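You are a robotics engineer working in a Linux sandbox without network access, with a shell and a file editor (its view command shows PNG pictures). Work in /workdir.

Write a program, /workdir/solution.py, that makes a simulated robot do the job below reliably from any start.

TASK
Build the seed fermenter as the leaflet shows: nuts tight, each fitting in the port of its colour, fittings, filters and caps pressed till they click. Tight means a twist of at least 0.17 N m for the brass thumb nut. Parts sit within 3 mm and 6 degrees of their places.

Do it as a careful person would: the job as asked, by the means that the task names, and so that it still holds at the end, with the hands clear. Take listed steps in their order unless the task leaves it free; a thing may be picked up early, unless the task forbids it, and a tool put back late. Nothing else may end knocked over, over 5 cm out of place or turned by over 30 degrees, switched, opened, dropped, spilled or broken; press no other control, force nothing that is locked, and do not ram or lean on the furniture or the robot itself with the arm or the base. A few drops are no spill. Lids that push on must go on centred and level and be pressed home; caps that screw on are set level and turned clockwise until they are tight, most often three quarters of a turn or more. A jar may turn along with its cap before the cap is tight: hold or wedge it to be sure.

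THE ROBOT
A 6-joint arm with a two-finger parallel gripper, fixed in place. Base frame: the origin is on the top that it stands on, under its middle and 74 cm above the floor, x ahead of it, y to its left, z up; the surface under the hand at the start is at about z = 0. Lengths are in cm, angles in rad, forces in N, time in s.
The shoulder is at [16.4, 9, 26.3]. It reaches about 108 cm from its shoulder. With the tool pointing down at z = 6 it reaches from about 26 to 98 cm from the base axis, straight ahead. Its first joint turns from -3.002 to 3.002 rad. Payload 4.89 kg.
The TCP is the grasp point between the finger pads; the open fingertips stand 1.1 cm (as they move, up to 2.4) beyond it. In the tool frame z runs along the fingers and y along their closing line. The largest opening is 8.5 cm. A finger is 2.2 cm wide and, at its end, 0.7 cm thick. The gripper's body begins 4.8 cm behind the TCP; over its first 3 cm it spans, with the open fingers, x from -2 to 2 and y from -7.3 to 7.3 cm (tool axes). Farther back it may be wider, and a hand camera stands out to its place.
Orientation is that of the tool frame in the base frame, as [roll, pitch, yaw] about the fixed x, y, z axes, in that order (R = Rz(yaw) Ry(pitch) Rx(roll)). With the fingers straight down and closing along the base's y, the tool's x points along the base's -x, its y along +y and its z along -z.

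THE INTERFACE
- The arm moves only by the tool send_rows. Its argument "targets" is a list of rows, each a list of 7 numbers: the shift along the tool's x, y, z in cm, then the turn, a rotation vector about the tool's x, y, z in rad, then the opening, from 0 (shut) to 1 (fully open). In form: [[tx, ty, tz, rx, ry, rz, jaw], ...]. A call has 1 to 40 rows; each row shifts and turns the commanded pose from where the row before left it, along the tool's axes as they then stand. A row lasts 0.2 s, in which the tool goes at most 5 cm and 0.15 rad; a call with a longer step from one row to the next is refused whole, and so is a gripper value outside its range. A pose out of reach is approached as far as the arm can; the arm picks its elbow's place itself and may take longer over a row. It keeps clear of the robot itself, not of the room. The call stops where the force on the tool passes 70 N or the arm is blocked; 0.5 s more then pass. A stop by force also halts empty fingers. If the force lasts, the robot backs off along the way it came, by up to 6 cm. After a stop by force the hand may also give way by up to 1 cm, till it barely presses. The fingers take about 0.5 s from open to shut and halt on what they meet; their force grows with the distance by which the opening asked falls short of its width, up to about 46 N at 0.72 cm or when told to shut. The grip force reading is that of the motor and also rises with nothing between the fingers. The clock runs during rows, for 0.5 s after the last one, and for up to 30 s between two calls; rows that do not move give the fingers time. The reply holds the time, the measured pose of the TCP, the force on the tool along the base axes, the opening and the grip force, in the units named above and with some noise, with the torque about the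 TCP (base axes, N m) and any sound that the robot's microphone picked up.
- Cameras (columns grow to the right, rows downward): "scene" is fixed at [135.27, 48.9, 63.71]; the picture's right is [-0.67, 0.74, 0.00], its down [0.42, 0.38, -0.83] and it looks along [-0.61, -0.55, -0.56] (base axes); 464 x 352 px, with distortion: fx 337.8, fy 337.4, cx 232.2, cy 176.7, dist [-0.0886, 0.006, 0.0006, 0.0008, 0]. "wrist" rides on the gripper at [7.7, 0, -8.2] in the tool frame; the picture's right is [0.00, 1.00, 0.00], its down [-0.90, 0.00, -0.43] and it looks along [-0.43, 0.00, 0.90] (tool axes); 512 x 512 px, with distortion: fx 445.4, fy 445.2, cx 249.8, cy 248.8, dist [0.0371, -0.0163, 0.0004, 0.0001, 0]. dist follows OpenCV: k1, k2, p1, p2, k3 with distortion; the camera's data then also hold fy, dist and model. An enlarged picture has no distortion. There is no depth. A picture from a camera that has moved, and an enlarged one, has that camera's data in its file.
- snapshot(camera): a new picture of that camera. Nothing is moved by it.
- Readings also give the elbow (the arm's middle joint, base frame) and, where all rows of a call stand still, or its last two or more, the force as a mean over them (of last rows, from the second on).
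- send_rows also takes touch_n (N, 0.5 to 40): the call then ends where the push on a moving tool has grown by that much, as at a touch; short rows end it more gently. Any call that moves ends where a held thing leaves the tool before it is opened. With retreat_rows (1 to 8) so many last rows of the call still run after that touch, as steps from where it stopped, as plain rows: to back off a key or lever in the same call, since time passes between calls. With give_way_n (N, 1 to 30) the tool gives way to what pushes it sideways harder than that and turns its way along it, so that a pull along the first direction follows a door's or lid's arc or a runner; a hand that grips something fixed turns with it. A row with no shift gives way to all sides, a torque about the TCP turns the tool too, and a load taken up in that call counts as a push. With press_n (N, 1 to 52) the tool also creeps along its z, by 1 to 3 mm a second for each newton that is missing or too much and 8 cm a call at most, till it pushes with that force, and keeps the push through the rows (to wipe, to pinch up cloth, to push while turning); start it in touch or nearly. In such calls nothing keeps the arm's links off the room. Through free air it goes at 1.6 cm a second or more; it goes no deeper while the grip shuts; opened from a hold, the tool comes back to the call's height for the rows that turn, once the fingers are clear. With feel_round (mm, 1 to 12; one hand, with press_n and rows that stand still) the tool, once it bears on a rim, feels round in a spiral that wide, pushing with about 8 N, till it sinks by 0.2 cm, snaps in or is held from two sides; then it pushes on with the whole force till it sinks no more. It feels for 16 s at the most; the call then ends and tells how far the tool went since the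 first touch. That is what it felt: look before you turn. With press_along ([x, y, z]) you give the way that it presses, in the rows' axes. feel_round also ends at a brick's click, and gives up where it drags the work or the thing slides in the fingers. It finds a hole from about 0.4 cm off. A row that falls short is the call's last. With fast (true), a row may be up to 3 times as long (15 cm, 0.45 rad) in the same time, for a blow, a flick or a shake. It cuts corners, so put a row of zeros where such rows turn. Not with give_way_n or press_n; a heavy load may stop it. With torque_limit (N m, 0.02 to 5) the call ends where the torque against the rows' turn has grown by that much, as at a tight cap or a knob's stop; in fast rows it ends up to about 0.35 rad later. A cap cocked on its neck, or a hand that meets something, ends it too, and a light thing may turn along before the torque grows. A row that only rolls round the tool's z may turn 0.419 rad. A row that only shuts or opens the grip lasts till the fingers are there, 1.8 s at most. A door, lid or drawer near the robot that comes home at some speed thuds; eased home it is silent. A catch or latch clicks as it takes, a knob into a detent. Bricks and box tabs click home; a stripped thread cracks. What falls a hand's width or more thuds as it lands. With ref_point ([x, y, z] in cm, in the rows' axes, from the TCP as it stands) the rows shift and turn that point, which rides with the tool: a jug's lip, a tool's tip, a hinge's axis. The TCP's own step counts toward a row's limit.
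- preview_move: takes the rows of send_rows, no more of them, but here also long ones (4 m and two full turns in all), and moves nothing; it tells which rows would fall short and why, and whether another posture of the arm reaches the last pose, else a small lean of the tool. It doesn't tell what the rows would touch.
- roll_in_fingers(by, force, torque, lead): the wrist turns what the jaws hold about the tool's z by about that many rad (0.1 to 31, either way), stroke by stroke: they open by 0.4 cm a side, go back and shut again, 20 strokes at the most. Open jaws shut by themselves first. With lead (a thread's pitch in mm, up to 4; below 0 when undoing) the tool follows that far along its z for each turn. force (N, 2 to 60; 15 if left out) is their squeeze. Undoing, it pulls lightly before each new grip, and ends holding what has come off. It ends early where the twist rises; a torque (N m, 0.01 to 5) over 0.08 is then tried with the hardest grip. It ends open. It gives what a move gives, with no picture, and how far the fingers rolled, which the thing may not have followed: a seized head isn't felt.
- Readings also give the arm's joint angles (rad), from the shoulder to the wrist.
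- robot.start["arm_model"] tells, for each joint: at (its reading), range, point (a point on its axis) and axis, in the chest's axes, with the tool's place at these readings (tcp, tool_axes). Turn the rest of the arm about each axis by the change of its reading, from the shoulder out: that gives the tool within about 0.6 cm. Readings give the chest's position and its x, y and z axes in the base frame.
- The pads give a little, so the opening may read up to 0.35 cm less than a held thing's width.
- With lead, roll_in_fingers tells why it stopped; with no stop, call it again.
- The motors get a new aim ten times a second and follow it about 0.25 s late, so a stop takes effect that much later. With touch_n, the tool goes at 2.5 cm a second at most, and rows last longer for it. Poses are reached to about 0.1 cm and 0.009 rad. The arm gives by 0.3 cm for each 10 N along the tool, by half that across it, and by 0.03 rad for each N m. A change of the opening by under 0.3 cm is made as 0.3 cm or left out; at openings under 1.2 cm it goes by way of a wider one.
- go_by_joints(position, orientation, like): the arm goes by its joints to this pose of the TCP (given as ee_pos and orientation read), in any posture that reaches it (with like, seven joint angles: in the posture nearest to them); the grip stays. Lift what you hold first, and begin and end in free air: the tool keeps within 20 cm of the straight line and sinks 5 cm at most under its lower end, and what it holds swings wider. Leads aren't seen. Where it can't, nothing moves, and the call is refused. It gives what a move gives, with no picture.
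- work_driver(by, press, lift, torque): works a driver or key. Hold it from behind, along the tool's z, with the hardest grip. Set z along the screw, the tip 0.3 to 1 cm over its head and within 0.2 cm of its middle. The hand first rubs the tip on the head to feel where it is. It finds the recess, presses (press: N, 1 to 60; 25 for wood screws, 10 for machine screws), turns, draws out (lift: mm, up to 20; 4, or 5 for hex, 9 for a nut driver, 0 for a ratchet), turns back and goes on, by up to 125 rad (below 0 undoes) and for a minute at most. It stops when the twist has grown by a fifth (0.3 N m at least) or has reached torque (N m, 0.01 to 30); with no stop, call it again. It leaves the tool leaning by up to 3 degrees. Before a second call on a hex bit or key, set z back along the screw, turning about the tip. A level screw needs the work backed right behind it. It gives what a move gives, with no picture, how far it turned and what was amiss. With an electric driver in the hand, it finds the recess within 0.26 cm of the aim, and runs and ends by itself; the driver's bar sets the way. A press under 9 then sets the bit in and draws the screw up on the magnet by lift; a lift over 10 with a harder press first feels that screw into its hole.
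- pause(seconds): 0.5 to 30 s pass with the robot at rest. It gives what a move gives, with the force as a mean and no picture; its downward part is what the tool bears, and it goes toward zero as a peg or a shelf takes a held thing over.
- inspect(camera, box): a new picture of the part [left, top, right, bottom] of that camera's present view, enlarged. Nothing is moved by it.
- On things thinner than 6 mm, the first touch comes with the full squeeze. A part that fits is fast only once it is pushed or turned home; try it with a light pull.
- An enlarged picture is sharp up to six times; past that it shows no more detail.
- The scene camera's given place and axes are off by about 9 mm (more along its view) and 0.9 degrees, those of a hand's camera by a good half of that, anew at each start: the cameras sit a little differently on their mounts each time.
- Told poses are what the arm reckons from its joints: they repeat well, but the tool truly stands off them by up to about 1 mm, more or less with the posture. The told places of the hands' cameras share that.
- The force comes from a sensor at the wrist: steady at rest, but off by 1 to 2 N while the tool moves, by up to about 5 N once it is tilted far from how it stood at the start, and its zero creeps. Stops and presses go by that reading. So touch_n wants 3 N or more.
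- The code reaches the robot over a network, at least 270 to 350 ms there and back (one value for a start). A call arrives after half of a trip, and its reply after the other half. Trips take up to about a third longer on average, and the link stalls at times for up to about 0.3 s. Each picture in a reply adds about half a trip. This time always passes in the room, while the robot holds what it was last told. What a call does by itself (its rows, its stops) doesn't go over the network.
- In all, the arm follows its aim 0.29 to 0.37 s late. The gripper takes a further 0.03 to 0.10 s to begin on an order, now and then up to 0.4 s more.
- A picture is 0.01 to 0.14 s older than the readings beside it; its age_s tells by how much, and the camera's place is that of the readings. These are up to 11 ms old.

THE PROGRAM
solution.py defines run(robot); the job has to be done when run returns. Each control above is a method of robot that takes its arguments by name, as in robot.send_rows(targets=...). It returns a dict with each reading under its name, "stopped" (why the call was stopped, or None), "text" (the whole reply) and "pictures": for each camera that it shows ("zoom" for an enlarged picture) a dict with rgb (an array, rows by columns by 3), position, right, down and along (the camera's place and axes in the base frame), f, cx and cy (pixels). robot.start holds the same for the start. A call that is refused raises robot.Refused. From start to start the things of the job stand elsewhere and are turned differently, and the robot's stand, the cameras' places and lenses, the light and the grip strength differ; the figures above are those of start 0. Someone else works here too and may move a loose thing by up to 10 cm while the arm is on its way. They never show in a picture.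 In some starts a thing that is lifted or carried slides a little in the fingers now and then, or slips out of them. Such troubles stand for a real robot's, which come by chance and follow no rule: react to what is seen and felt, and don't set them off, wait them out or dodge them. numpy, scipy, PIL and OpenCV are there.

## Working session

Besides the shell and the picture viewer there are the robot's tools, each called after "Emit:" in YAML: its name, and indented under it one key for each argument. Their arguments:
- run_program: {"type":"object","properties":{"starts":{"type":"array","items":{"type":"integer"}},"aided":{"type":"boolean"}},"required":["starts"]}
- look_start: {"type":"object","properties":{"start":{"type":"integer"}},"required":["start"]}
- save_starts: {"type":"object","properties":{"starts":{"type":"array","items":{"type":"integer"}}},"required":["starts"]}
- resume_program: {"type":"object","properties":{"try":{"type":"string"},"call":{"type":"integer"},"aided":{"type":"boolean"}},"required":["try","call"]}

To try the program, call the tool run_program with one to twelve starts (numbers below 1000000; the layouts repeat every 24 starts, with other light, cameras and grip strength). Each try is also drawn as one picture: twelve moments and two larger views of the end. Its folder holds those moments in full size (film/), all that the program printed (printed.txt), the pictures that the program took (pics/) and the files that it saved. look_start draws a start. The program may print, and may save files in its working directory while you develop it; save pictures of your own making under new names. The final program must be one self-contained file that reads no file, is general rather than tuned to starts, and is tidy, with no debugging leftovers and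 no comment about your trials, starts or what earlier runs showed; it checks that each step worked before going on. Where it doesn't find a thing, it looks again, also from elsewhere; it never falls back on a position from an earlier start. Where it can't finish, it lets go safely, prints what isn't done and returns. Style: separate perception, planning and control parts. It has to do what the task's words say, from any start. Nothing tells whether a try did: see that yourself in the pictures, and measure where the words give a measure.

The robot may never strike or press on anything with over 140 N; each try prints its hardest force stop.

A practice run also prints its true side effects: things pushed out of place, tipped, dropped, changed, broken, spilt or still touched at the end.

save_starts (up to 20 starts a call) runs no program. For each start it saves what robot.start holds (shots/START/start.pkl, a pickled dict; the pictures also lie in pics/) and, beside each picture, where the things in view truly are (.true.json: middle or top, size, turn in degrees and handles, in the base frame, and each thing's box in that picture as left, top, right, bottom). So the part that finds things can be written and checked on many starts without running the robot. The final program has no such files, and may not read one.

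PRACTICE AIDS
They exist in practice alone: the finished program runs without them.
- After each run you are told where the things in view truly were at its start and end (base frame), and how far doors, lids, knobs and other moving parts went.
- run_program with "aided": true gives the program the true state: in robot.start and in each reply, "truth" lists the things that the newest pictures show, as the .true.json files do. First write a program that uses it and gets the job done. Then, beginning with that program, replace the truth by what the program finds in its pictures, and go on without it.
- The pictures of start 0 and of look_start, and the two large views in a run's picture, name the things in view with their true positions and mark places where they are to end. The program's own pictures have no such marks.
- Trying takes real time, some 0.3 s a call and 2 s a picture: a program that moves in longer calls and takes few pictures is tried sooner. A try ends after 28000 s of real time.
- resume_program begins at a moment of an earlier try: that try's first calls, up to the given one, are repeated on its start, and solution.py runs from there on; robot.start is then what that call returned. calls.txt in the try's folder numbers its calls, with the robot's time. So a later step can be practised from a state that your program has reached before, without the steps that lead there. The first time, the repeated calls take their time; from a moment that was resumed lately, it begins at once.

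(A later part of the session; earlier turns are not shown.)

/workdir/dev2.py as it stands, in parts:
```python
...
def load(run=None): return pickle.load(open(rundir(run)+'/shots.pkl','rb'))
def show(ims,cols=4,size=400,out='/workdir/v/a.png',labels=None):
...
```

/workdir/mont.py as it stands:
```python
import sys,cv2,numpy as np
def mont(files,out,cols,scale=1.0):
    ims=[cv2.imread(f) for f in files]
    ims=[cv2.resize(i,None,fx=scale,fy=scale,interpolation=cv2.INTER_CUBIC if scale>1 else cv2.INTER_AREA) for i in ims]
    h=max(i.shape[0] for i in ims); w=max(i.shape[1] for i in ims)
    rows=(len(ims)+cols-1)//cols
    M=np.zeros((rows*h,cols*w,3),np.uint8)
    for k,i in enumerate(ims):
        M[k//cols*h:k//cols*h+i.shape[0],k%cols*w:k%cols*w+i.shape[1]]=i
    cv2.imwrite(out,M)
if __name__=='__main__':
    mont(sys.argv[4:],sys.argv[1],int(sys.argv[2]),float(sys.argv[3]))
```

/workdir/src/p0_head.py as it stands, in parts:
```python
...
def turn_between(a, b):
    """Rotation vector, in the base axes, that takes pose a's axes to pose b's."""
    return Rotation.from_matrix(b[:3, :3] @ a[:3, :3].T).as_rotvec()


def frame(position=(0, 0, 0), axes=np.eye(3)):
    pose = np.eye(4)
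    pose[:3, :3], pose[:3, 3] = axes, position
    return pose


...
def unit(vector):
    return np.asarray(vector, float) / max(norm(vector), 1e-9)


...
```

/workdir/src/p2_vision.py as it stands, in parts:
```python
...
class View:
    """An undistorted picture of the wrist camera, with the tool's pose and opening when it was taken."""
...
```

```bash
cd /workdir && cat src/kin.py && cat base.py && python3 -c "
import pickle
s=pickle.load(open('shots/0/start.pkl','rb'))
print(s.keys()); print(s['arm_model']); print(s['text'])
" && ls shots/0 shots/0/* && cat shots/0/pics/*scene*.true.json | head -c 5000
```

```text
import numpy as np, cv2, time, pickle
from scipy.spatial.transform import Rotation as Rot
LOG=open('log.txt','a')
def log(*a): print(*a,file=LOG,flush=True)
np.set_printoptions(suppress=True,linewidth=200,precision=3)
def rpy(o): return Rot.from_euler('xyz',o).as_matrix()
def rot(v): return cv2.Rodrigues(np.array(v,float))[0]
def rvec(R): return Rot.from_matrix(R).as_rotvec()
def down(yaw=0.0,tilt=0.0): return rot([0,0,yaw])@rot([0,-tilt,0])@np.diag([-1.,1,-1])
_a=np.radians(25.5)
CAMP=np.array([7.7,0,-8.2]); CAMR=np.array([[0,1,0],[-np.cos(_a),0,-np.sin(_a)],[-np.sin(_a),0,np.cos(_a)]]).T
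class Kin:
    def __init__(s,start):
        m=start['arm_model']; use=[0,1,3,4,5,6]; s.use=use
        A=np.array(start['chest axes']).T; c=np.array(start['chest position'])
        s.at=np.array(m['at'])[use]; s.range=np.array(m['range'])[use]
        s.pt=np.array(m['point'])[use]@A.T+c; s.ax=np.array(m['axis'])[use]@A.T; s.ax/=np.linalg.norm(s.ax,axis=1)[:,None]
        s.p0=A@np.array(m['tcp'])+c; s.R0=Rot.from_matrix(A@np.array(m['tool_axes']).T).as_matrix()
    def fk(s,q):
        R=np.eye(3);t=np.zeros(3);P=[];X=[]
        for i in range(6):
            P.append(R@s.pt[i]+t);X.append(R@s.ax[i])
            Q=rot(s.ax[i]*(q[i]-s.at[i])); t=t+R@(s.pt[i]-Q@s.pt[i]); R=R@Q
        return R@s.p0+t,R@s.R0,np.array(P),np.array(X)
    def ik(s,p,R,q):
        q=np.array(q,float)
        for it in range(60):
            pc,Rc,P,X=s.fk(q); e=np.r_[p-pc,20*rvec(R@Rc.T)]
            if np.linalg.norm(e)<0.01: return q
            J=np.vstack([np.cross(X,pc-P).T,20*X.T])
            d=np.linalg.solve(J.T@J+0.05*np.eye(6),J.T@e); d*=min(1,0.3/abs(d).max())
            q=q+d; q[2]=max(q[2],0.12)
        return None
    def path(s,q,p0,R0,p1,R1):
        w=rvec(R0.T@R1); n=int(max(1,np.linalg.norm(p1-p0)/12,np.linalg.norm(w)/0.5))+1
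        for k in range(1,n+1):
            q=s.ik(p0+(p1-p0)*k/n,R0@rot(w*k/n),q)
            if q is None or (q<s.range[:,0]+0.05).any() or (q>s.range[:,1]-0.05).any(): return None
        return q
class Arm:
    def __init__(s,robot):
        s.robot=robot; s.kin=Kin(robot.start); s.jaw=min(1.0,robot.start['opening']/8.5); s.take(robot.start); s.cp,s.cR=s.p.copy(),s.R.copy(); s.shots=[]
    def take(s,r):
        s.r=r; s.p=np.array(r['ee_pos'],float); s.R=rpy(r['orientation']); s.q=np.array(r['joint angles'])[s.kin.use]; return r
    def rows(s,p,R,step=4.0,turn=0.14):
        p0,R0=s.cp,s.cR
        d=np.array(p,float)-p0; w=rvec(R0.T@R)
        n=int(max(1,np.ceil(np.linalg.norm(d)/step),np.ceil(np.linalg.norm(w)/turn)))
        out=[];Rc=R0
        for i in range(n):
            out.append([*(Rc.T@d/n),*(w/n),s.jaw]); Rc=Rc@rot(w/n)
        return [[float(x) for x in r] for r in out]
    def can(s,p,R): return s.kin.path(s.q,s.cp,s.cR,np.array(p,float),R) is not None
    def go(s,p,R=None,step=4.0,**kw):
        R=s.cR if R is None else R; p=np.array(p,float)
        if not s.can(p,R): log('UNREACHABLE',p); return None
        rows=s.rows(p,R,step)
        for i in range(0,len(rows),40):
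            r=s.take(s.robot.send_rows(targets=rows[i:i+40],**kw))
            if r['stopped']: break
        s.cp,s.cR=p,R
        if r['stopped'] or np.linalg.norm(s.p-p)>0.3:
            log('resync',r['stopped'],s.p-p); s.cp=s.p.copy()
        if np.linalg.norm(rvec(s.R.T@R))>0.012:
            log('resync rot',rvec(s.R.T@R)); s.cR=s.R.copy()
        return r
    def grip(s,w,n=1):
        s.jaw=float(np.clip(w/8.5,0,1)); return s.take(s.robot.send_rows(targets=[[0,0,0,0,0,0,s.jaw]]*n))
    def pix(s,P):
        q=CAMR.T@(s.R.T@(np.array(P)-s.p)-CAMP); return np.array([249.8+445.4*q[0]/q[2],248.8+445.2*q[1]/q[2]]),q[2]
    def keep(s,pic,tag,**k):
        d=dict(pic); d.update(tag=tag,p=s.p.copy(),R=s.R.copy(),q=s.r['joint angles'],cp=s.cp.copy(),cR=s.cR.copy(),opening=s.r['opening'],**k); s.shots.append(d); return d
    def zoom(s,P,rad,tag=''):
        u,z=s.pix(P); h=max(43,445*rad/z); h=min(h,255)
        u=np.clip(u,h,511-h)
        r=s.robot.inspect(camera='wrist',box=[int(u[0]-h),int(u[1]-h),int(u[0]+h),int(u[1]+h)])
        return s.keep(r['pictures']['zoom'],tag,P=np.array(P))
    def wide(s,tag=''):
        return s.keep(s.robot.inspect(camera='wrist',box=[0,0,512,512])['pictures']['zoom'],tag)
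    def scene(s,P,rad,tag=''):
        c=s.robot.start['pictures']['scene'] if 'scene' in s.robot.start['pictures'] else s.robot.snapshot(camera='scene')['pictures']['scene']
        d=np.array(P)-c['position']; z=d@c['along']; n=np.array([d@c['right'],d@c['down']])/z; n=n*(1+c['dist'][0]*(n@n))
        u=n*c['f']+[c['cx'],c['cy']]; h=max(29,c['f']*rad/z); u=np.clip(u,[h,h],[463-h,351-h])
        return s.keep(s.robot.inspect(camera='scene',box=[int(u[0]-h),int(u[1]-h),int(u[0]+h),int(u[1]+h)])['pictures']['zoom'],tag,P=np.array(P))
    def save(s): pickle.dump(s.shots,open('shots.pkl','wb'))
def look_pose(P,yaw,tilt,dist):
    R=down(yaw,tilt)
    cam=np.array(P)-R@CAMR[:,2]*dist
    return cam-R@CAMP,R
import numpy as np, cv2, time, pickle
from scipy.spatial.transform import Rotation as Rot
LOG=open('log.txt','a')
def log(*a): print(*a,file=LOG,flush=True)
def rpy(o): return Rot.from_euler('xyz',o).as_matrix()
def down(yaw=0.0,tilt=0.0):
    return Rot.from_euler('z',yaw).as_matrix()@Rot.from_euler('y',-tilt).as_matrix()@np.diag([-1.,1,-1])
CAMP=np.array([7.7,0,-8.2]); CAMR=np.array([[0,1,0],[-0.9026,0,-0.4305],[-0.4305,0,0.9026]]).T
class Arm:
    def __init__(s,robot):
        s.robot=robot; s.jaw=1.0; s.take(robot.start); s.cp,s.cR=s.p.copy(),s.R.copy(); s.shots=[]
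    def take(s,r):
        s.r=r; s.p=np.array(r['ee_pos'],float); s.R=rpy(r['orientation']); return r
    def rows(s,p,R,step=4.0,turn=0.14):
        p0,R0=s.cp,s.cR
        d=np.array(p,float)-p0; w=Rot.from_matrix(R0.T@R).as_rotvec()
        n=int(max(1,np.ceil(np.linalg.norm(d)/step),np.ceil(np.linalg.norm(w)/turn)))
        out=[];Rc=R0
        for i in range(n):
            out.append([*(Rc.T@d/n),*(w/n),s.jaw]); Rc=Rc@Rot.from_rotvec(w/n).as_matrix()
        return [[float(x) for x in r] for r in out]
    def go(s,p,R=None,step=4.0,**kw):
        R=s.cR if R is None else R
        rows=s.rows(p,R,step)
        for i in range(0,len(rows),40):
            r=s.take(s.robot.send_rows(targets=rows[i:i+40],**kw))
        s.cp,s.cR=np.array(p,float),R
        return r
    def err(s,p,R):
        return np.round(s.p-p,3),np.round(Rot.from_matrix(s.R@R.T).as_rotvec(),4)
    def pix(s,P):
        q=CAMR.T@(s.R.T@(np.array(P)-s.p)-CAMP); return np.array([249.8+445.4*q[0]/q[2],248.8+445.2*q[1]/q[2]]),q[2]
    def keep(s,pic,tag,**k):
        d=dict(pic); d.update(tag=tag,p=s.p.copy(),R=s.R.copy(),q=s.r['joint angles'],cp=s.cp.copy(),cR=s.cR.copy(),opening=s.r['opening'],**k); s.shots.append(d); return d
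    def zoom(s,P,rad,tag=''):
        u,z=s.pix(P); h=max(43,445*rad/z); h=min(h,255)
        u=np.clip(u,h,511-h)
        r=s.robot.inspect(camera='wrist',box=[int(u[0]-h),int(u[1]-h),int(u[0]+h),int(u[1]+h)])
        return s.keep(r['pictures']['zoom'],tag,P=np.array(P))
    def snap(s,tag=''):
        return s.keep(s.robot.snapshot(camera='wrist')['pictures']['wrist'],tag)
    def save(s): pickle.dump(s.shots,open('shots.pkl','wb'))
dict_keys(['stopped', 'text', 't', 'ee_pos', 'orientation', 'force', 'ft_torque', 'opening', 'grip_force', 'joint angles', 'elbow', 'chest position', 'chest axes', 'pictures', 'arm_model'])
{'at': [-0.85835, 0.00279, 0.0, 1.96629, 1.97048, 1.57115, -0.85923], 'range': [[-2.96706, 2.96706], [-1.65806, 1.95477], [0.0, 0.0], [0.03491, 2.86234], [-1.15192, 4.76475], [-2.96706, 2.96706], [-3.05433, 3.05433]], 'point': [[6.0, 0.0, 0.0], [16.44, 9.02, 0.0], [16.44, 9.02, 0.0], [6.61, 0.37, 42.5], [30.23, -26.98, 27.3], [39.84, -18.68, 27.3], [46.38, -26.26, 17.31]], 'axis': [[0.0, 0.0, 1.0], [0.7568, 0.6536, 0.0], [0.0, 0.0, 0.0], [0.7568, 0.6536, 0.0], [-0.7568, -0.6536, 0.0], [-0.6536, 0.7568, -0.0013], [0.0006, -0.0012, -1.0]], 'slides': [False, False, False, False, False, False, False], 'tcp': [46.39, -26.27, 3.11], 'tool_axes': [[-1.0, -0.0007, -0.0006], [-0.0007, 1.0, -0.0012], [0.0006, -0.0012, -1.0]]}
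t: 0.0
ee_pos: [46.38, -26.27, 29.39]
orientation: [-3.14, 0.0, 3.141]
force: [0.0, 0.0, 0.0]
ft_torque: [0.0, 0.0, 0.0]
opening: 8.52
grip_force: 0.1
joint angles: [-0.859, 0.003, 0.0, 1.967, 1.97, 1.571, -0.859]
elbow: [6.6, 0.41, 68.79]
chest position: [0.0, 0.0, 26.3]
chest axes: [[1.0, 0.0, 0.0], [0.0, 1.0, 0.0], [0.0, 0.0, 1.0]]
shots/0/start.pkl

shots/0:
pics
start.pkl

shots/0/pics:
000_scene.json
000_scene.png
000_scene.true.json
000_wrist.json
000_wrist.png
000_wrist.true.json
{"time_s": 0.0, "things": [{"name": "fermenter vessel", "centre": [72.0, -1.3, 7.5], "size": [16.0, 16.0, 15.0], "yaw": 172.0, "tilt": 0, "foot_top_z": [0.0, 15.0], "box": [220, 141, 273, 209]}, {"name": "steel turbine", "centre": [92.5, 2.4, 1.2], "size": [4.2, 3.7, 2.4], "yaw": 173.0, "tilt": 0, "foot_top_z": [0.0, 2.4], "box": [199, 224, 215, 237]}, {"name": "white spacer sleeve", "centre": [85.9, 1.9, 1.0], "size": [1.5, 1.4, 2.0], "yaw": -148.0, "tilt": 0, "foot_top_z": [0.0, 2.0], "box": [220, 212, 225, 222]}, {"name": "teal impeller", "centre": [97.8, 8.9, 1.2], "size": [3.8, 4.4, 2.4], "yaw": 157.0, "tilt": 0, "foot_top_z": [0.0, 2.4], "box": [201, 249, 218, 263]}, {"name": "red seal ring", "centre": [110.8, -2.2, 0.6], "size": [10.7, 10.7, 1.2], "yaw": -161.0, "tilt": 0, "foot_top_z": [0.0, 1.2], "box": [115, 244, 161, 280]}, {"name": "beige head plate", "centre": [93.1, -10.7, 1.7], "size": [14.4, 13.6, 3.4], "yaw": -179.0, "tilt": 0, "foot_top_z": [0.0, 3.4], "box": [154, 198, 202, 232]}, {"name": "purple spindle cap", "centre": [97.9, 0.1, 0.7], "size": [1.5, 1.5, 1.4], "yaw": -149.0, "tilt": 0, "foot_top_z": [0.0, 1.4], "box": [183, 234, 189, 242]}, {"name": "brass thumb nut", "centre": [63.8, 12.2, 0.9], "size": [2.4, 2.4, 1.7], "yaw": -179.0, "tilt": 0, "foot_top_z": [0.0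, 1.7], "box": [295, 192, 304, 200]}, {"name": "brass thumb nut", "centre": [50.7, -6.5, 0.9], "size": [2.4, 2.4, 1.7], "yaw": -173.0, "tilt": 0, "foot_top_z": [0.0, 1.7], "box": [271, 154, 278, 160]}, {"name": "brass thumb nut", "centre": [41.4, -2.5, 0.9], "size": [2.4, 2.4, 1.7], "yaw": -144.0, "tilt": 0, "foot_top_z": [0.0, 1.7], "box": [295, 148, 302, 154]}, {"name": "red acidity probe", "centre": [39.3, -18.7, 7.1], "size": [1.7, 1.7, 12.1], "yaw": 169.0, "tilt": 0, "foot_top_z": [1.0, 13.1], "box": [265, 105, 271, 135]}, {"name": "blue oxygen probe", "centre": [56.6, -22.0, 7.1], "size": [1.7, 1.7, 12.1], "yaw": 169.0, "tilt": 0, "foot_top_z": [1.0, 13.1], "box": [228, 117, 233, 148]}, {"name": "yellow temperature sensor", "centre": [43.6, -19.5, 7.0], "size": [1.7, 1.7, 11.5], "yaw": 169.0, "tilt": 0, "foot_top_z": [1.2, 12.7], "box": [257, 109, 262, 138]}, {"name": "green air sparger", "centre": [34.9, -17.9, 7.5], "size": [1.7, 1.7, 13.4], "yaw": 169.0, "tilt": 0, "foot_top_z": [0.8, 14.2], "box": [273, 100, 279, 132]}, {"name": "orange sample pipe", "centre": [52.2, -21.2, 7.0], "size": [1.7, 1.7, 12.4], "yaw": 169.0, "tilt": 0, "foot_top_z": [0.8, 13.2], "box": [238, 114, 244, 145]}, {"name": "black blanking bung", "centre": [60.9, -22.8, 9.8], "size": [1.7, 1.7, 3.7], "yaw": 169.0, "tilt": 0, "foot_top_z": [7.9, 11.6], "box": [218, 124, 223, 132]}]}
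```

View /workdir/start0/pics/000_scene.png

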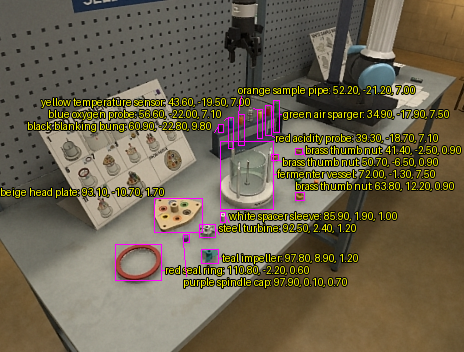

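```bash
cd /workdir && python3 mont.py v/a.png 4 1 $(for i in 0 1 2 3 4 5 6 7 8 9 10 11; do echo shots/$i/pics/000_scene.png; done) && python3 -c "
from dev2 import *
S=load(9)
print([s['tag'] for s in S])
S7=load(7)
print([s['tag'] for s in S7])
"; for i in 0 1 2 3 4 5 6 7 8 9 10 11; do python3 -c "
import pickle
s=pickle.load(open('shots/$i/start.pkl','rb'))
print(s['ee_pos'],s['orientation'],s['joint angles'],s['chest position'], s['arm_model']['point'][0])"; done
```

```text
['vessel', 'spindle', 'vessel', 'spindle', 'vessel', 'spindle', 'vessel', 'spindle', 'vessel', 'spindle', 'vessel', 'spindle', 'vessel', 'spindle', 'nut', 'nut', 'nut', 'nut', 'gfilter', 'gfilter', 'gfilter', 'gfilter', 'wfilter', 'wfilter', 'wfilter', 'wfilter', 'ocap', 'ocap', 'ocap', 'ocap', 'green', 'red', 'yellow', 'cond', 'orange', 'blue', 'black', 'green', 'red', 'yellow', 'cond', 'orange', 'blue', 'black', 'green', 'red', 'yellow', 'cond', 'orange', 'blue', 'black', 'rack', 'rack', 'rack']
['over', 'over', 'over', 'over', 'over', 'plate', 'plate', 'plate', 'plate', 'plate', 'plate', 'plate', 'plate', 'plate', 'plate', 'plate', 'plate', 'turbine', 'turbine', 'turbine', 'turbine', 'sleeve', 'sleeve', 'sleeve', 'sleeve', 'impeller', 'impeller', 'impeller', 'impeller', 'pcap', 'pcap', 'pcap', 'pcap', 'ring', 'ring', 'ring', 'vessel', 'spindle', 'vessel', 'spindle', 'vessel', 'spindle', 'vessel', 'spindle', 'vessel', 'spindle', 'vessel', 'spindle', 'vessel', 'spindle', 'nut', 'nut', 'nut', 'nut', 'gfilter', 'gfilter', 'gfilter', 'gfilter']
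[46.38, -26.27, 29.39] [-3.14, 0.0, 3.141] [-0.859, 0.003, 0.0, 1.967, 1.97, 1.571, -0.859] [0.0, 0.0, 26.3] [6.0, 0.0, 0.0]
[52.56, -8.47, 31.04] [-3.142, 0.0, -3.141] [-0.468, -0.033, 0.0, 1.957, 1.922, 1.571, -0.466] [-0.01, -0.01, 26.3] [6.0, 0.0, 0.0]
[39.54, 34.96, 26.27] [-3.141, 0.0, 3.142] [0.525, 0.044, 0.0, 2.012, 2.056, 1.571, 0.527] [-0.0, -0.01, 26.31] [6.0, 0.0, 0.0]
[56.68, -1.06, 26.66] [3.142, 0.0, 3.141] [-0.288, 0.093, 0.0, 1.948, 2.04, 1.571, -0.29] [0.0, 0.0, 26.3] [6.0, 0.0, 0.0]
[44.79, 45.99, 34.25] [3.14, 0.002, -3.142] [0.646, 0.25, 0.0, 1.555, 1.806, 1.571, 0.646] [-0.0, -0.0, 26.32] [6.0, 0.0, 0.0]
[53.61, 30.8, 27.84] [3.142, 0.002, 3.141] [0.337, 0.218, 0.0, 1.766, 1.986, 1.571, 0.335] [0.0, 0.0, 26.3] [6.0, 0.0, 0.0]
[46.1, 26.1, 28.89] [-3.141, 0.0, -3.142] [0.293, 0.0, 0.0, 1.984, 1.984, 1.571, 0.293] [-0.01, -0.02, 26.31] [6.0, 0.0, 0.0]
[54.59, -11.52, 30.67] [-3.141, 0.0, -3.141] [-0.504, 0.035, 0.0, 1.899, 1.932, 1.571, -0.504] [0.01, -0.02, 26.31] [6.0, 0.0, 0.0]
[58.22, 5.74, 29.14] [-3.141, 0.002, 3.141] [-0.148, 0.11, 0.0, 1.861, 1.97, 1.571, -0.148] [0.0, -0.0, 26.29] [6.0, 0.0, 0.0]
[52.05, -24.11, 30.12] [3.141, 0.0, -3.141] [-0.744, 0.087, 0.0, 1.857, 1.944, 1.571, -0.744] [0.0, 0.0, 26.3] [6.0, 0.0, 0.0]
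[41.57, 24.22, 26.6] [-3.138, -0.001, -3.135] [0.283, -0.093, 0.0, 2.135, 2.039, 1.574, 0.278] [-0.01, 0.0, 26.3] [6.0, 0.0, 0.0]
[35.37, -25.23, 36.69] [-3.142, 0.0, -3.142] [-1.063, -0.295, 0.0, 2.021, 1.726, 1.571, -1.063] [-0.01, 0.01, 26.3] [6.0, 0.0, 0.0]
```

View /workdir/v/a.png

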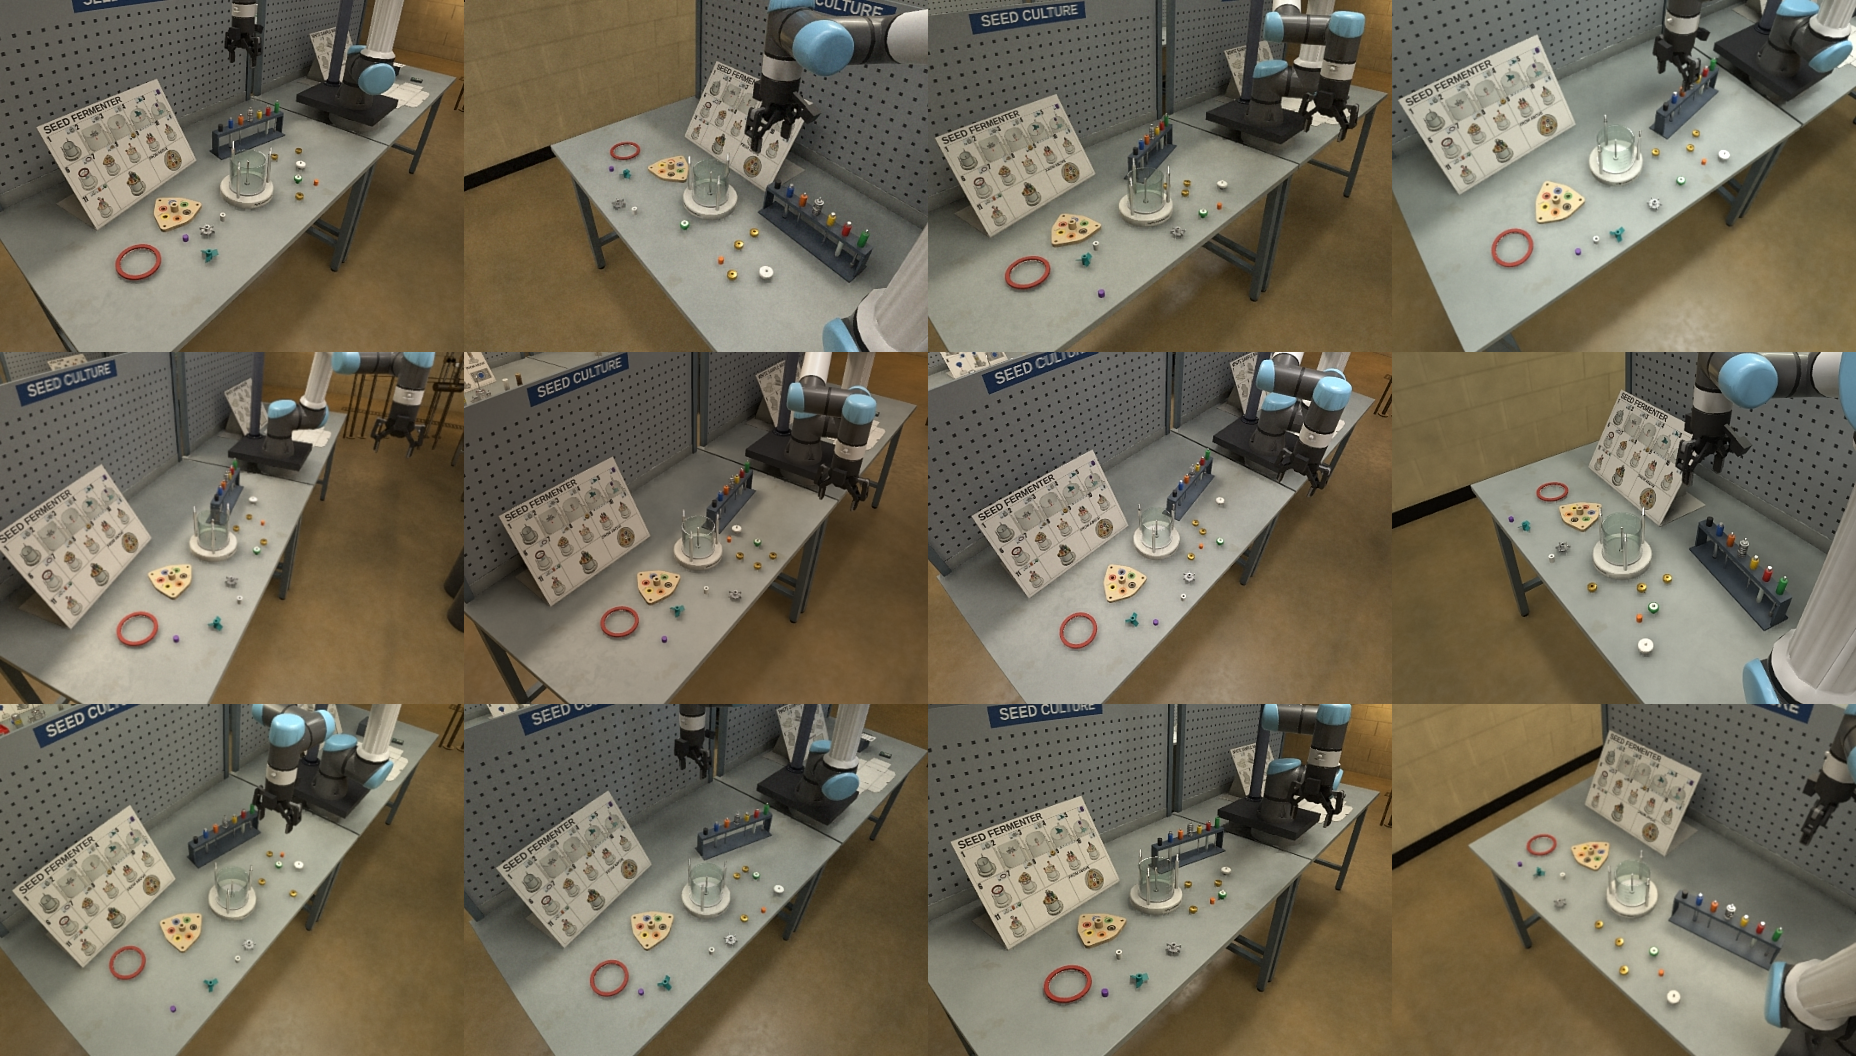

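```bash
cd /workdir && python3 -c "
from dev2 import *
S=load(9); S7=load(7)
ims=[S[i] for i in (0,2,4,1,14,18,22,26,30,31,32,33,34,36,51)]+[S7[i] for i in (5,17,21,25,29,33,34,0,2)]
show(ims,6,320)
"; ls pics; ls v
```

```text
a.png
b.png
```

View /workdir/v/a.png

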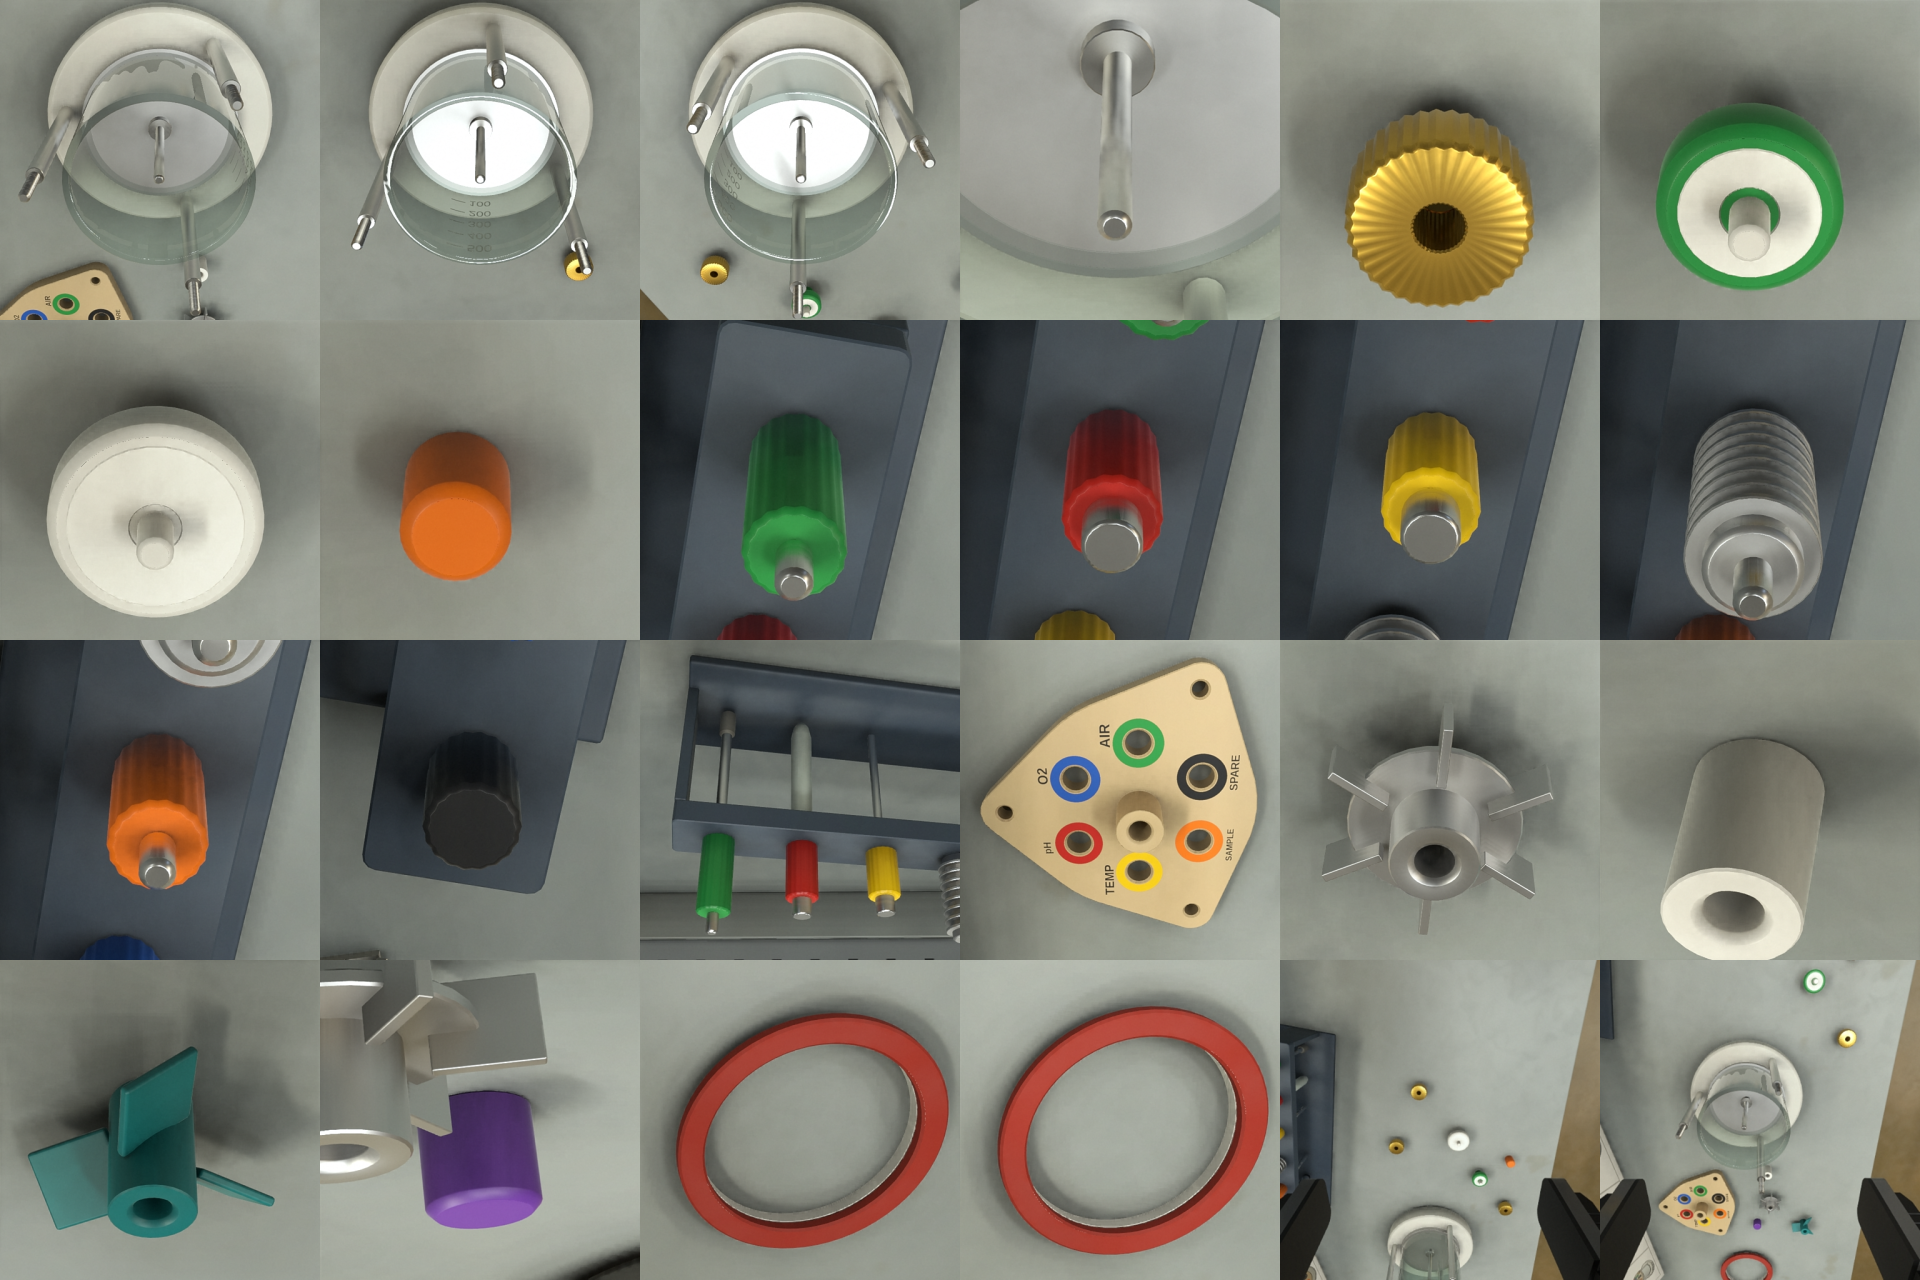

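```bash
cd /workdir && cat > t2.py <<'E'
from dev2 import *
from scipy.optimize import least_squares
C={0:[(102,228),(203,163),(39,126),(156,79)],2:[(60,237),(167,175),(1,134),(129,94)],3:[(59,194),(210,132),(6,96),(169,36)],5:[(92,252),(184,179),(36,163),(149,105)],6:[(96,243),(200,168),(45,159),(171,97)],8:[(70,242),(174,171),(12,151),(134,89)],9:[(94,242),(188,163),(35,149),(145,88)],10:[(69,247),(190,178),(5,134),(147,93)],11:[(191,106),(278,151),(214,25),(310,67)]}
for s,c in C.items():
    p=pickle.load(open(f'shots/{s}/start.pkl','rb'))['pictures']['scene']
    K=np.array([[p['f'],0,p['cx']],[0,p['fy'],p['cy']],[0,0,1]]); n=cv2.undistortPoints(np.array(c,float)[:,None],K,np.array(p['dist']))[:,0]
    R=np.array([p['right'],p['down'],p['along']]).T; o=np.array(p['position']); rays=np.c_[n,np.ones(4)]@R.T
    B=[o+r*(-o[2]/r[2]) for r in rays[:2]]; e=unit(B[1]-B[0])
    T=[o+r*((b-o)@e/(r@e)) for r,b in zip(rays[2:],B)]
    print(s,B[0].round(0),B[1].round(0),T[0].round(0),T[1].round(0))
    if s==0:
        for u in [(0,162),(40,153),(270,83),(380,118),(298,103),(396,98),(352,125)]:
            n=cv2.undistortPoints(np.array([u],float)[:,None],K,np.array(p['dist']))[0,0]; r=R@np.r_[n,1]; print('  ',u,(o+r*(-o[2]/r[2])).round(0))
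# FK check
def fk(q):
    f=np.array([np.cos(q[0]),np.sin(q[0]),0]); l=np.cross(UP,f)
    d=lambda a:np.sin(a)*f+np.cos(a)*UP
    w1=np.array([6,0,26.3])+42.5*d(q[1])+39.2*d(q[1]+q[2]); th=q[1]+q[2]-q[3]; e=d(th+np.pi/2)
    z=-np.sin(q[4])*d(th)+np.cos(q[4])*l
    x=-np.cos(q[5])*e-np.sin(q[5])*np.cross(z,e)
    return w1+13.4*l+10*e+24.2*z,np.c_[x,np.cross(z,x),z]
E=[]
for s in load(7)[:36]+load(9):
    q=np.array(s['q'])[[0,1,3,4,5,6]]; p,R=fk(q); E.append(np.r_[p-s['p'],turn_between(frame(p,R),frame(p,s['R'])),q[2],q[4]])
E=np.array(E); print(abs(E).max(0),E.min(0))
E
python3 t2.py
```

```text
0 [109. -24.   0.] [ 66. -27.   0.] [111. -43.  26.] [ 68. -47.  27.]
   (0, 162) [117. -85.   0.]
   (40, 153) [104. -80.   0.]
   (270, 83) [-20. -62.  -0.]
   (380, 118) [-16.   5.   0.]
   (298, 103) [ -5. -33.   0.]
   (396, 98) [-47.   1.   0.]
   (352, 125) [ 1. -2.  0.]
2 [111. -22.   0.] [ 71. -26.   0.] [113. -39.  26.] [ 72. -41.  26.]
3 [118. -27.   0.] [ 68. -21.   0.] [117. -38.  30.] [ 65. -48.  21.]
5 [114. -26.   0.] [ 72. -27.   0.] [114. -41.  26.] [ 72. -40.  26.]
6 [116. -20.   0.] [ 72. -18.   0.] [116. -12.  44.] [ 72. -30.  26.]
8 [117. -27.   0.] [ 76. -22.   0.] [  93. -233. -113.] [ 74. -37.  28.]
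9 [115. -20.   0.] [ 73. -25.   0.] [115. -22.  38.] [ 75. -41.  26.]
10 [115. -21.   0.] [ 72. -22.   0.] [115. -42.  26.] [ 72. -39.  25.]
11 [115. -20.   0.] [ 76. -25.   0.] [117. -35.  27.] [ 77. -39.  26.]
[0.064 0.108 0.162 0.002 0.002 0.003 2.635 2.168] [-0.064 -0.108 -0.113 -0.002 -0.002 -0.003  0.021  1.223]
```

```bash
cd /workdir && cat > t3.py <<'E'
from dev2 import *
for s in range(12):
    st=pickle.load(open(f'shots/{s}/start.pkl','rb')); p=st['pictures']['wrist']
    T=frame(st['ee_pos'],Rotation.from_euler('xyz',st['orientation']).as_matrix()); v=View(p,8.5)
    d=inverse(T)@v.tool
    print(s,d[:3,3],turn_between(np.eye(4),d),p['f'],p['cx'],p['cy'],p['rgb'].shape,p['dist'][:2],st['opening'],list(p.keys()) if s==0 else '')
E
python3 t3.py; cat runs/009*/calls.txt | head -12; ls runs/009*
```

```text
0 [-0.09  -0.101  0.07 ] [-0.001 -0.    -0.   ] 445.4 249.8 248.8 (512, 512, 3) [ 0.037 -0.016] 8.52 ['position', 'right', 'down', 'along', 'f', 'cx', 'cy', 'fy', 'dist', 'model', 'age_s', 'rgb']
1 [0.024 0.113 0.074] [-0.002  0.     0.002] 445.4 249.8 248.8 (512, 512, 3) [ 0.037 -0.016] 8.53 
2 [0.101 0.019 0.09 ] [-0.001  0.001  0.002] 445.4 249.8 248.8 (512, 512, 3) [ 0.037 -0.016] 8.53 
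3 [ 0.009 -0.152  0.069] [ 0.    -0.    -0.001] 445.4 249.8 248.8 (512, 512, 3) [ 0.037 -0.016] 8.53 
4 [0.079 0.017 0.089] [-0.     0.001 -0.001] 445.4 249.8 248.8 (512, 512, 3) [ 0.037 -0.016] 8.52 
5 [0.032 0.104 0.092] [ 0.     0.002 -0.002] 445.4 249.8 248.8 (512, 512, 3) [ 0.037 -0.016] 8.53 
6 [ 0.169 -0.01   0.089] [-0.002  0.001  0.001] 445.4 249.8 248.8 (512, 512, 3) [ 0.037 -0.016] 8.5 
7 [-0.073 -0.118  0.086] [-0.001  0.001  0.001] 445.4 249.8 248.8 (512, 512, 3) [ 0.037 -0.016] 8.52 
8 [-0.005 -0.116  0.066] [-0.001 -0.001 -0.002] 445.4 249.8 248.8 (512, 512, 3) [ 0.037 -0.016] 8.51 
9 [-0.112 -0.034  0.068] [ 0.002 -0.     0.001] 445.4 249.8 248.8 (512, 512, 3) [ 0.037 -0.016] 8.51 
10 [ 0.062 -0.014  0.072] [0.    0.001 0.002] 445.4 249.8 248.8 (512, 512, 3) [ 0.037 -0.016] 8.53 
11 [-0.039  0.098  0.091] [ 0.001  0.    -0.001] 445.4 249.8 248.8 (512, 512, 3) [ 0.037 -0.016] 8.52 
1 1.1 s send_rows
2 3.9 s send_rows
3 5.1 s send_rows
4 5.4 s inspect
5 5.9 s inspect
6 9.5 s send_rows
7 9.8 s inspect
8 10.3 s inspect
9 13.1 s send_rows
10 13.4 s inspect
11 13.9 s inspect
12 16.6 s send_rows
calls.txt
film
film.png
log.txt
pics
printed.txt
shots.pkl
solution.py
```

```bash
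cd /workdir && cat > t3.py <<'E'
from dev2 import *
for run in (7,9):
    D=[]
    for s in load(run):
        T=frame(s['p'],s['R']); d=inverse(T)@View(s,8.5).tool; D.append(np.r_[d[:3,3],turn_between(np.eye(4),d)*100])
    D=np.array(D); print(D.mean(0),D.std(0)); print(D[:6])
st=pickle.load(open('shots/0/start.pkl','rb')); p=st['pictures']['wrist']
T=frame(st['ee_pos'],Rotation.from_euler('xyz',st['orientation']).as_matrix()); print(inverse(T)@frame(p['position'],np.array([p['right'],p['down'],p['along']]).T)); print(p['position'],p['right'],p['down'],p['along'],p['age_s'])
E
python3 t3.py; cat start0/pics/000_wrist.json
```

```text
[-0.041 -0.049  0.113  0.003  0.057  0.079] [0.073 0.052 0.036 0.119 0.137 0.123]
[[-0.07  -0.129  0.091 -0.243  0.081 -0.061]
 [-0.083 -0.105  0.067 -0.102 -0.234 -0.057]
 [-0.058 -0.13   0.063 -0.159 -0.297  0.16 ]
 [-0.035 -0.075  0.076  0.002 -0.256 -0.046]
 [-0.048 -0.105  0.122 -0.163 -0.11  -0.025]
 [-0.078 -0.109  0.082  0.177  0.103  0.081]]
[-0.061 -0.019  0.097 -0.036  0.038  0.038] [0.057 0.079 0.031 0.135 0.099 0.093]
[[-0.055 -0.143  0.115  0.007 -0.065 -0.065]
 [-0.047 -0.135  0.104  0.03  -0.079 -0.069]
 [ 0.112 -0.064  0.081  0.006  0.07   0.167]
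 [ 0.103 -0.071  0.082  0.03   0.084  0.226]
 [ 0.036  0.087  0.118  0.032  0.135 -0.099]
 [ 0.034  0.095  0.109  0.049  0.148 -0.037]]
[[ 0.    -0.902 -0.431  7.61 ]
 [ 1.     0.     0.001 -0.107]
 [-0.001 -0.431  0.903 -8.13 ]
 [ 0.     0.     0.     1.   ]]
[ 38.77 -26.36  37.52] [ 0.     1.    -0.001] [0.902 0.    0.43 ] [ 0.43  -0.001 -0.902] 0.027
{"position": [38.77, -26.36, 37.52], "right": [0.0003, 1.0, -0.001], "down": [0.9025, 0.0002, 0.4305], "along": [0.4305, -0.0011, -0.9025], "f": 445.4, "cx": 249.8, "cy": 248.8, "fy": 445.2, "dist": [0.0371, -0.0163, 0.0004, 0.0001, 0], "model": "radial", "age_s": 0.027}
```

```bash
cd /workdir && cat > t3.py <<'E'
from dev2 import *
for run in (7,9):
    A=[];B=[];W=[]
    for s in load(run):
        T=frame(s['p'],s['R']); v=View(s,8.5).tool; A.append(np.c_[np.eye(3),s['R']]); B.append(v[:3,3]-s['p']); W.append(turn_between(T,v))
    A=np.vstack(A)
    for B in (B,W):
        B=np.concatenate(B); x=np.linalg.lstsq(A,B,rcond=None)[0]; print(np.round(x,4),np.round((B-A@x).reshape(-1,3).std(0),4))
for s in range(12):
    st=pickle.load(open(f'shots/{s}/start.pkl','rb')); p=st['pictures']['wrist']; m=st['arm_model']
    T=frame(np.array(m['tcp'])+[0,0,26.3],np.array(m['tool_axes']).T); v=View(p,8.5).tool
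    print(s,v[:3,3]-st['ee_pos'],v[:3,3]-T[:3,3],np.round(turn_between(T,v),4),st['chest position'])
E
python3 t3.py
```

```text
[ 0.061 -0.097 -0.041 -0.009 -0.006  0.05 ] [0.019 0.025 0.021]
[ 0.     0.    -0.001  0.     0.001  0.   ] [0.001 0.001 0.001]
[ 0.049 -0.103 -0.053 -0.012 -0.     0.036] [0.022 0.021 0.017]
[-0.    -0.    -0.    -0.     0.001 -0.   ] [0.001 0.001 0.001]
0 [ 0.09  -0.101 -0.07 ] [ 0.08  -0.101 -0.09 ] [ 0.     0.001 -0.001] [0.0, 0.0, 26.3]
1 [-0.024  0.113 -0.074] [-0.004  0.113 -0.084] [ 0.002  0.    -0.001] [-0.01, -0.01, 26.3]
2 [-0.101  0.019 -0.09 ] [-0.071  0.019 -0.08 ] [ 0.001  0.001 -0.001] [-0.0, -0.01, 26.31]
3 [-0.009 -0.152 -0.069] [ 0.001 -0.142 -0.079] [-0.001  0.     0.   ] [0.0, 0.0, 26.3]
4 [-0.078  0.017 -0.089] [-0.068 -0.023 -0.099] [ 0.001  0.001 -0.   ] [-0.0, -0.0, 26.32]
5 [-0.032  0.104 -0.092] [-0.032  0.094 -0.102] [-0.     0.002  0.   ] [0.0, 0.0, 26.3]
6 [-0.169 -0.01  -0.089] [-0.159  0.    -0.099] [ 0.001  0.002 -0.001] [-0.01, -0.02, 26.31]
7 [ 0.073 -0.118 -0.086] [ 0.083 -0.108 -0.106] [ 0.001  0.001 -0.   ] [0.01, -0.02, 26.31]
8 [ 0.005 -0.116 -0.066] [ 0.005 -0.116 -0.076] [ 0.    -0.002  0.001] [0.0, -0.0, 26.29]
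9 [ 0.112 -0.033 -0.068] [ 0.112 -0.033 -0.088] [-0.001  0.    -0.001] [0.0, 0.0, 26.3]
10 [-0.062 -0.015 -0.071] [-0.082 -0.025 -0.101] [-0.    -0.    -0.002] [-0.01, 0.0, 26.3]
11 [ 0.039  0.098 -0.091] [ 0.039  0.108 -0.091] [-0.001  0.     0.   ] [-0.01, 0.01, 26.3]
```

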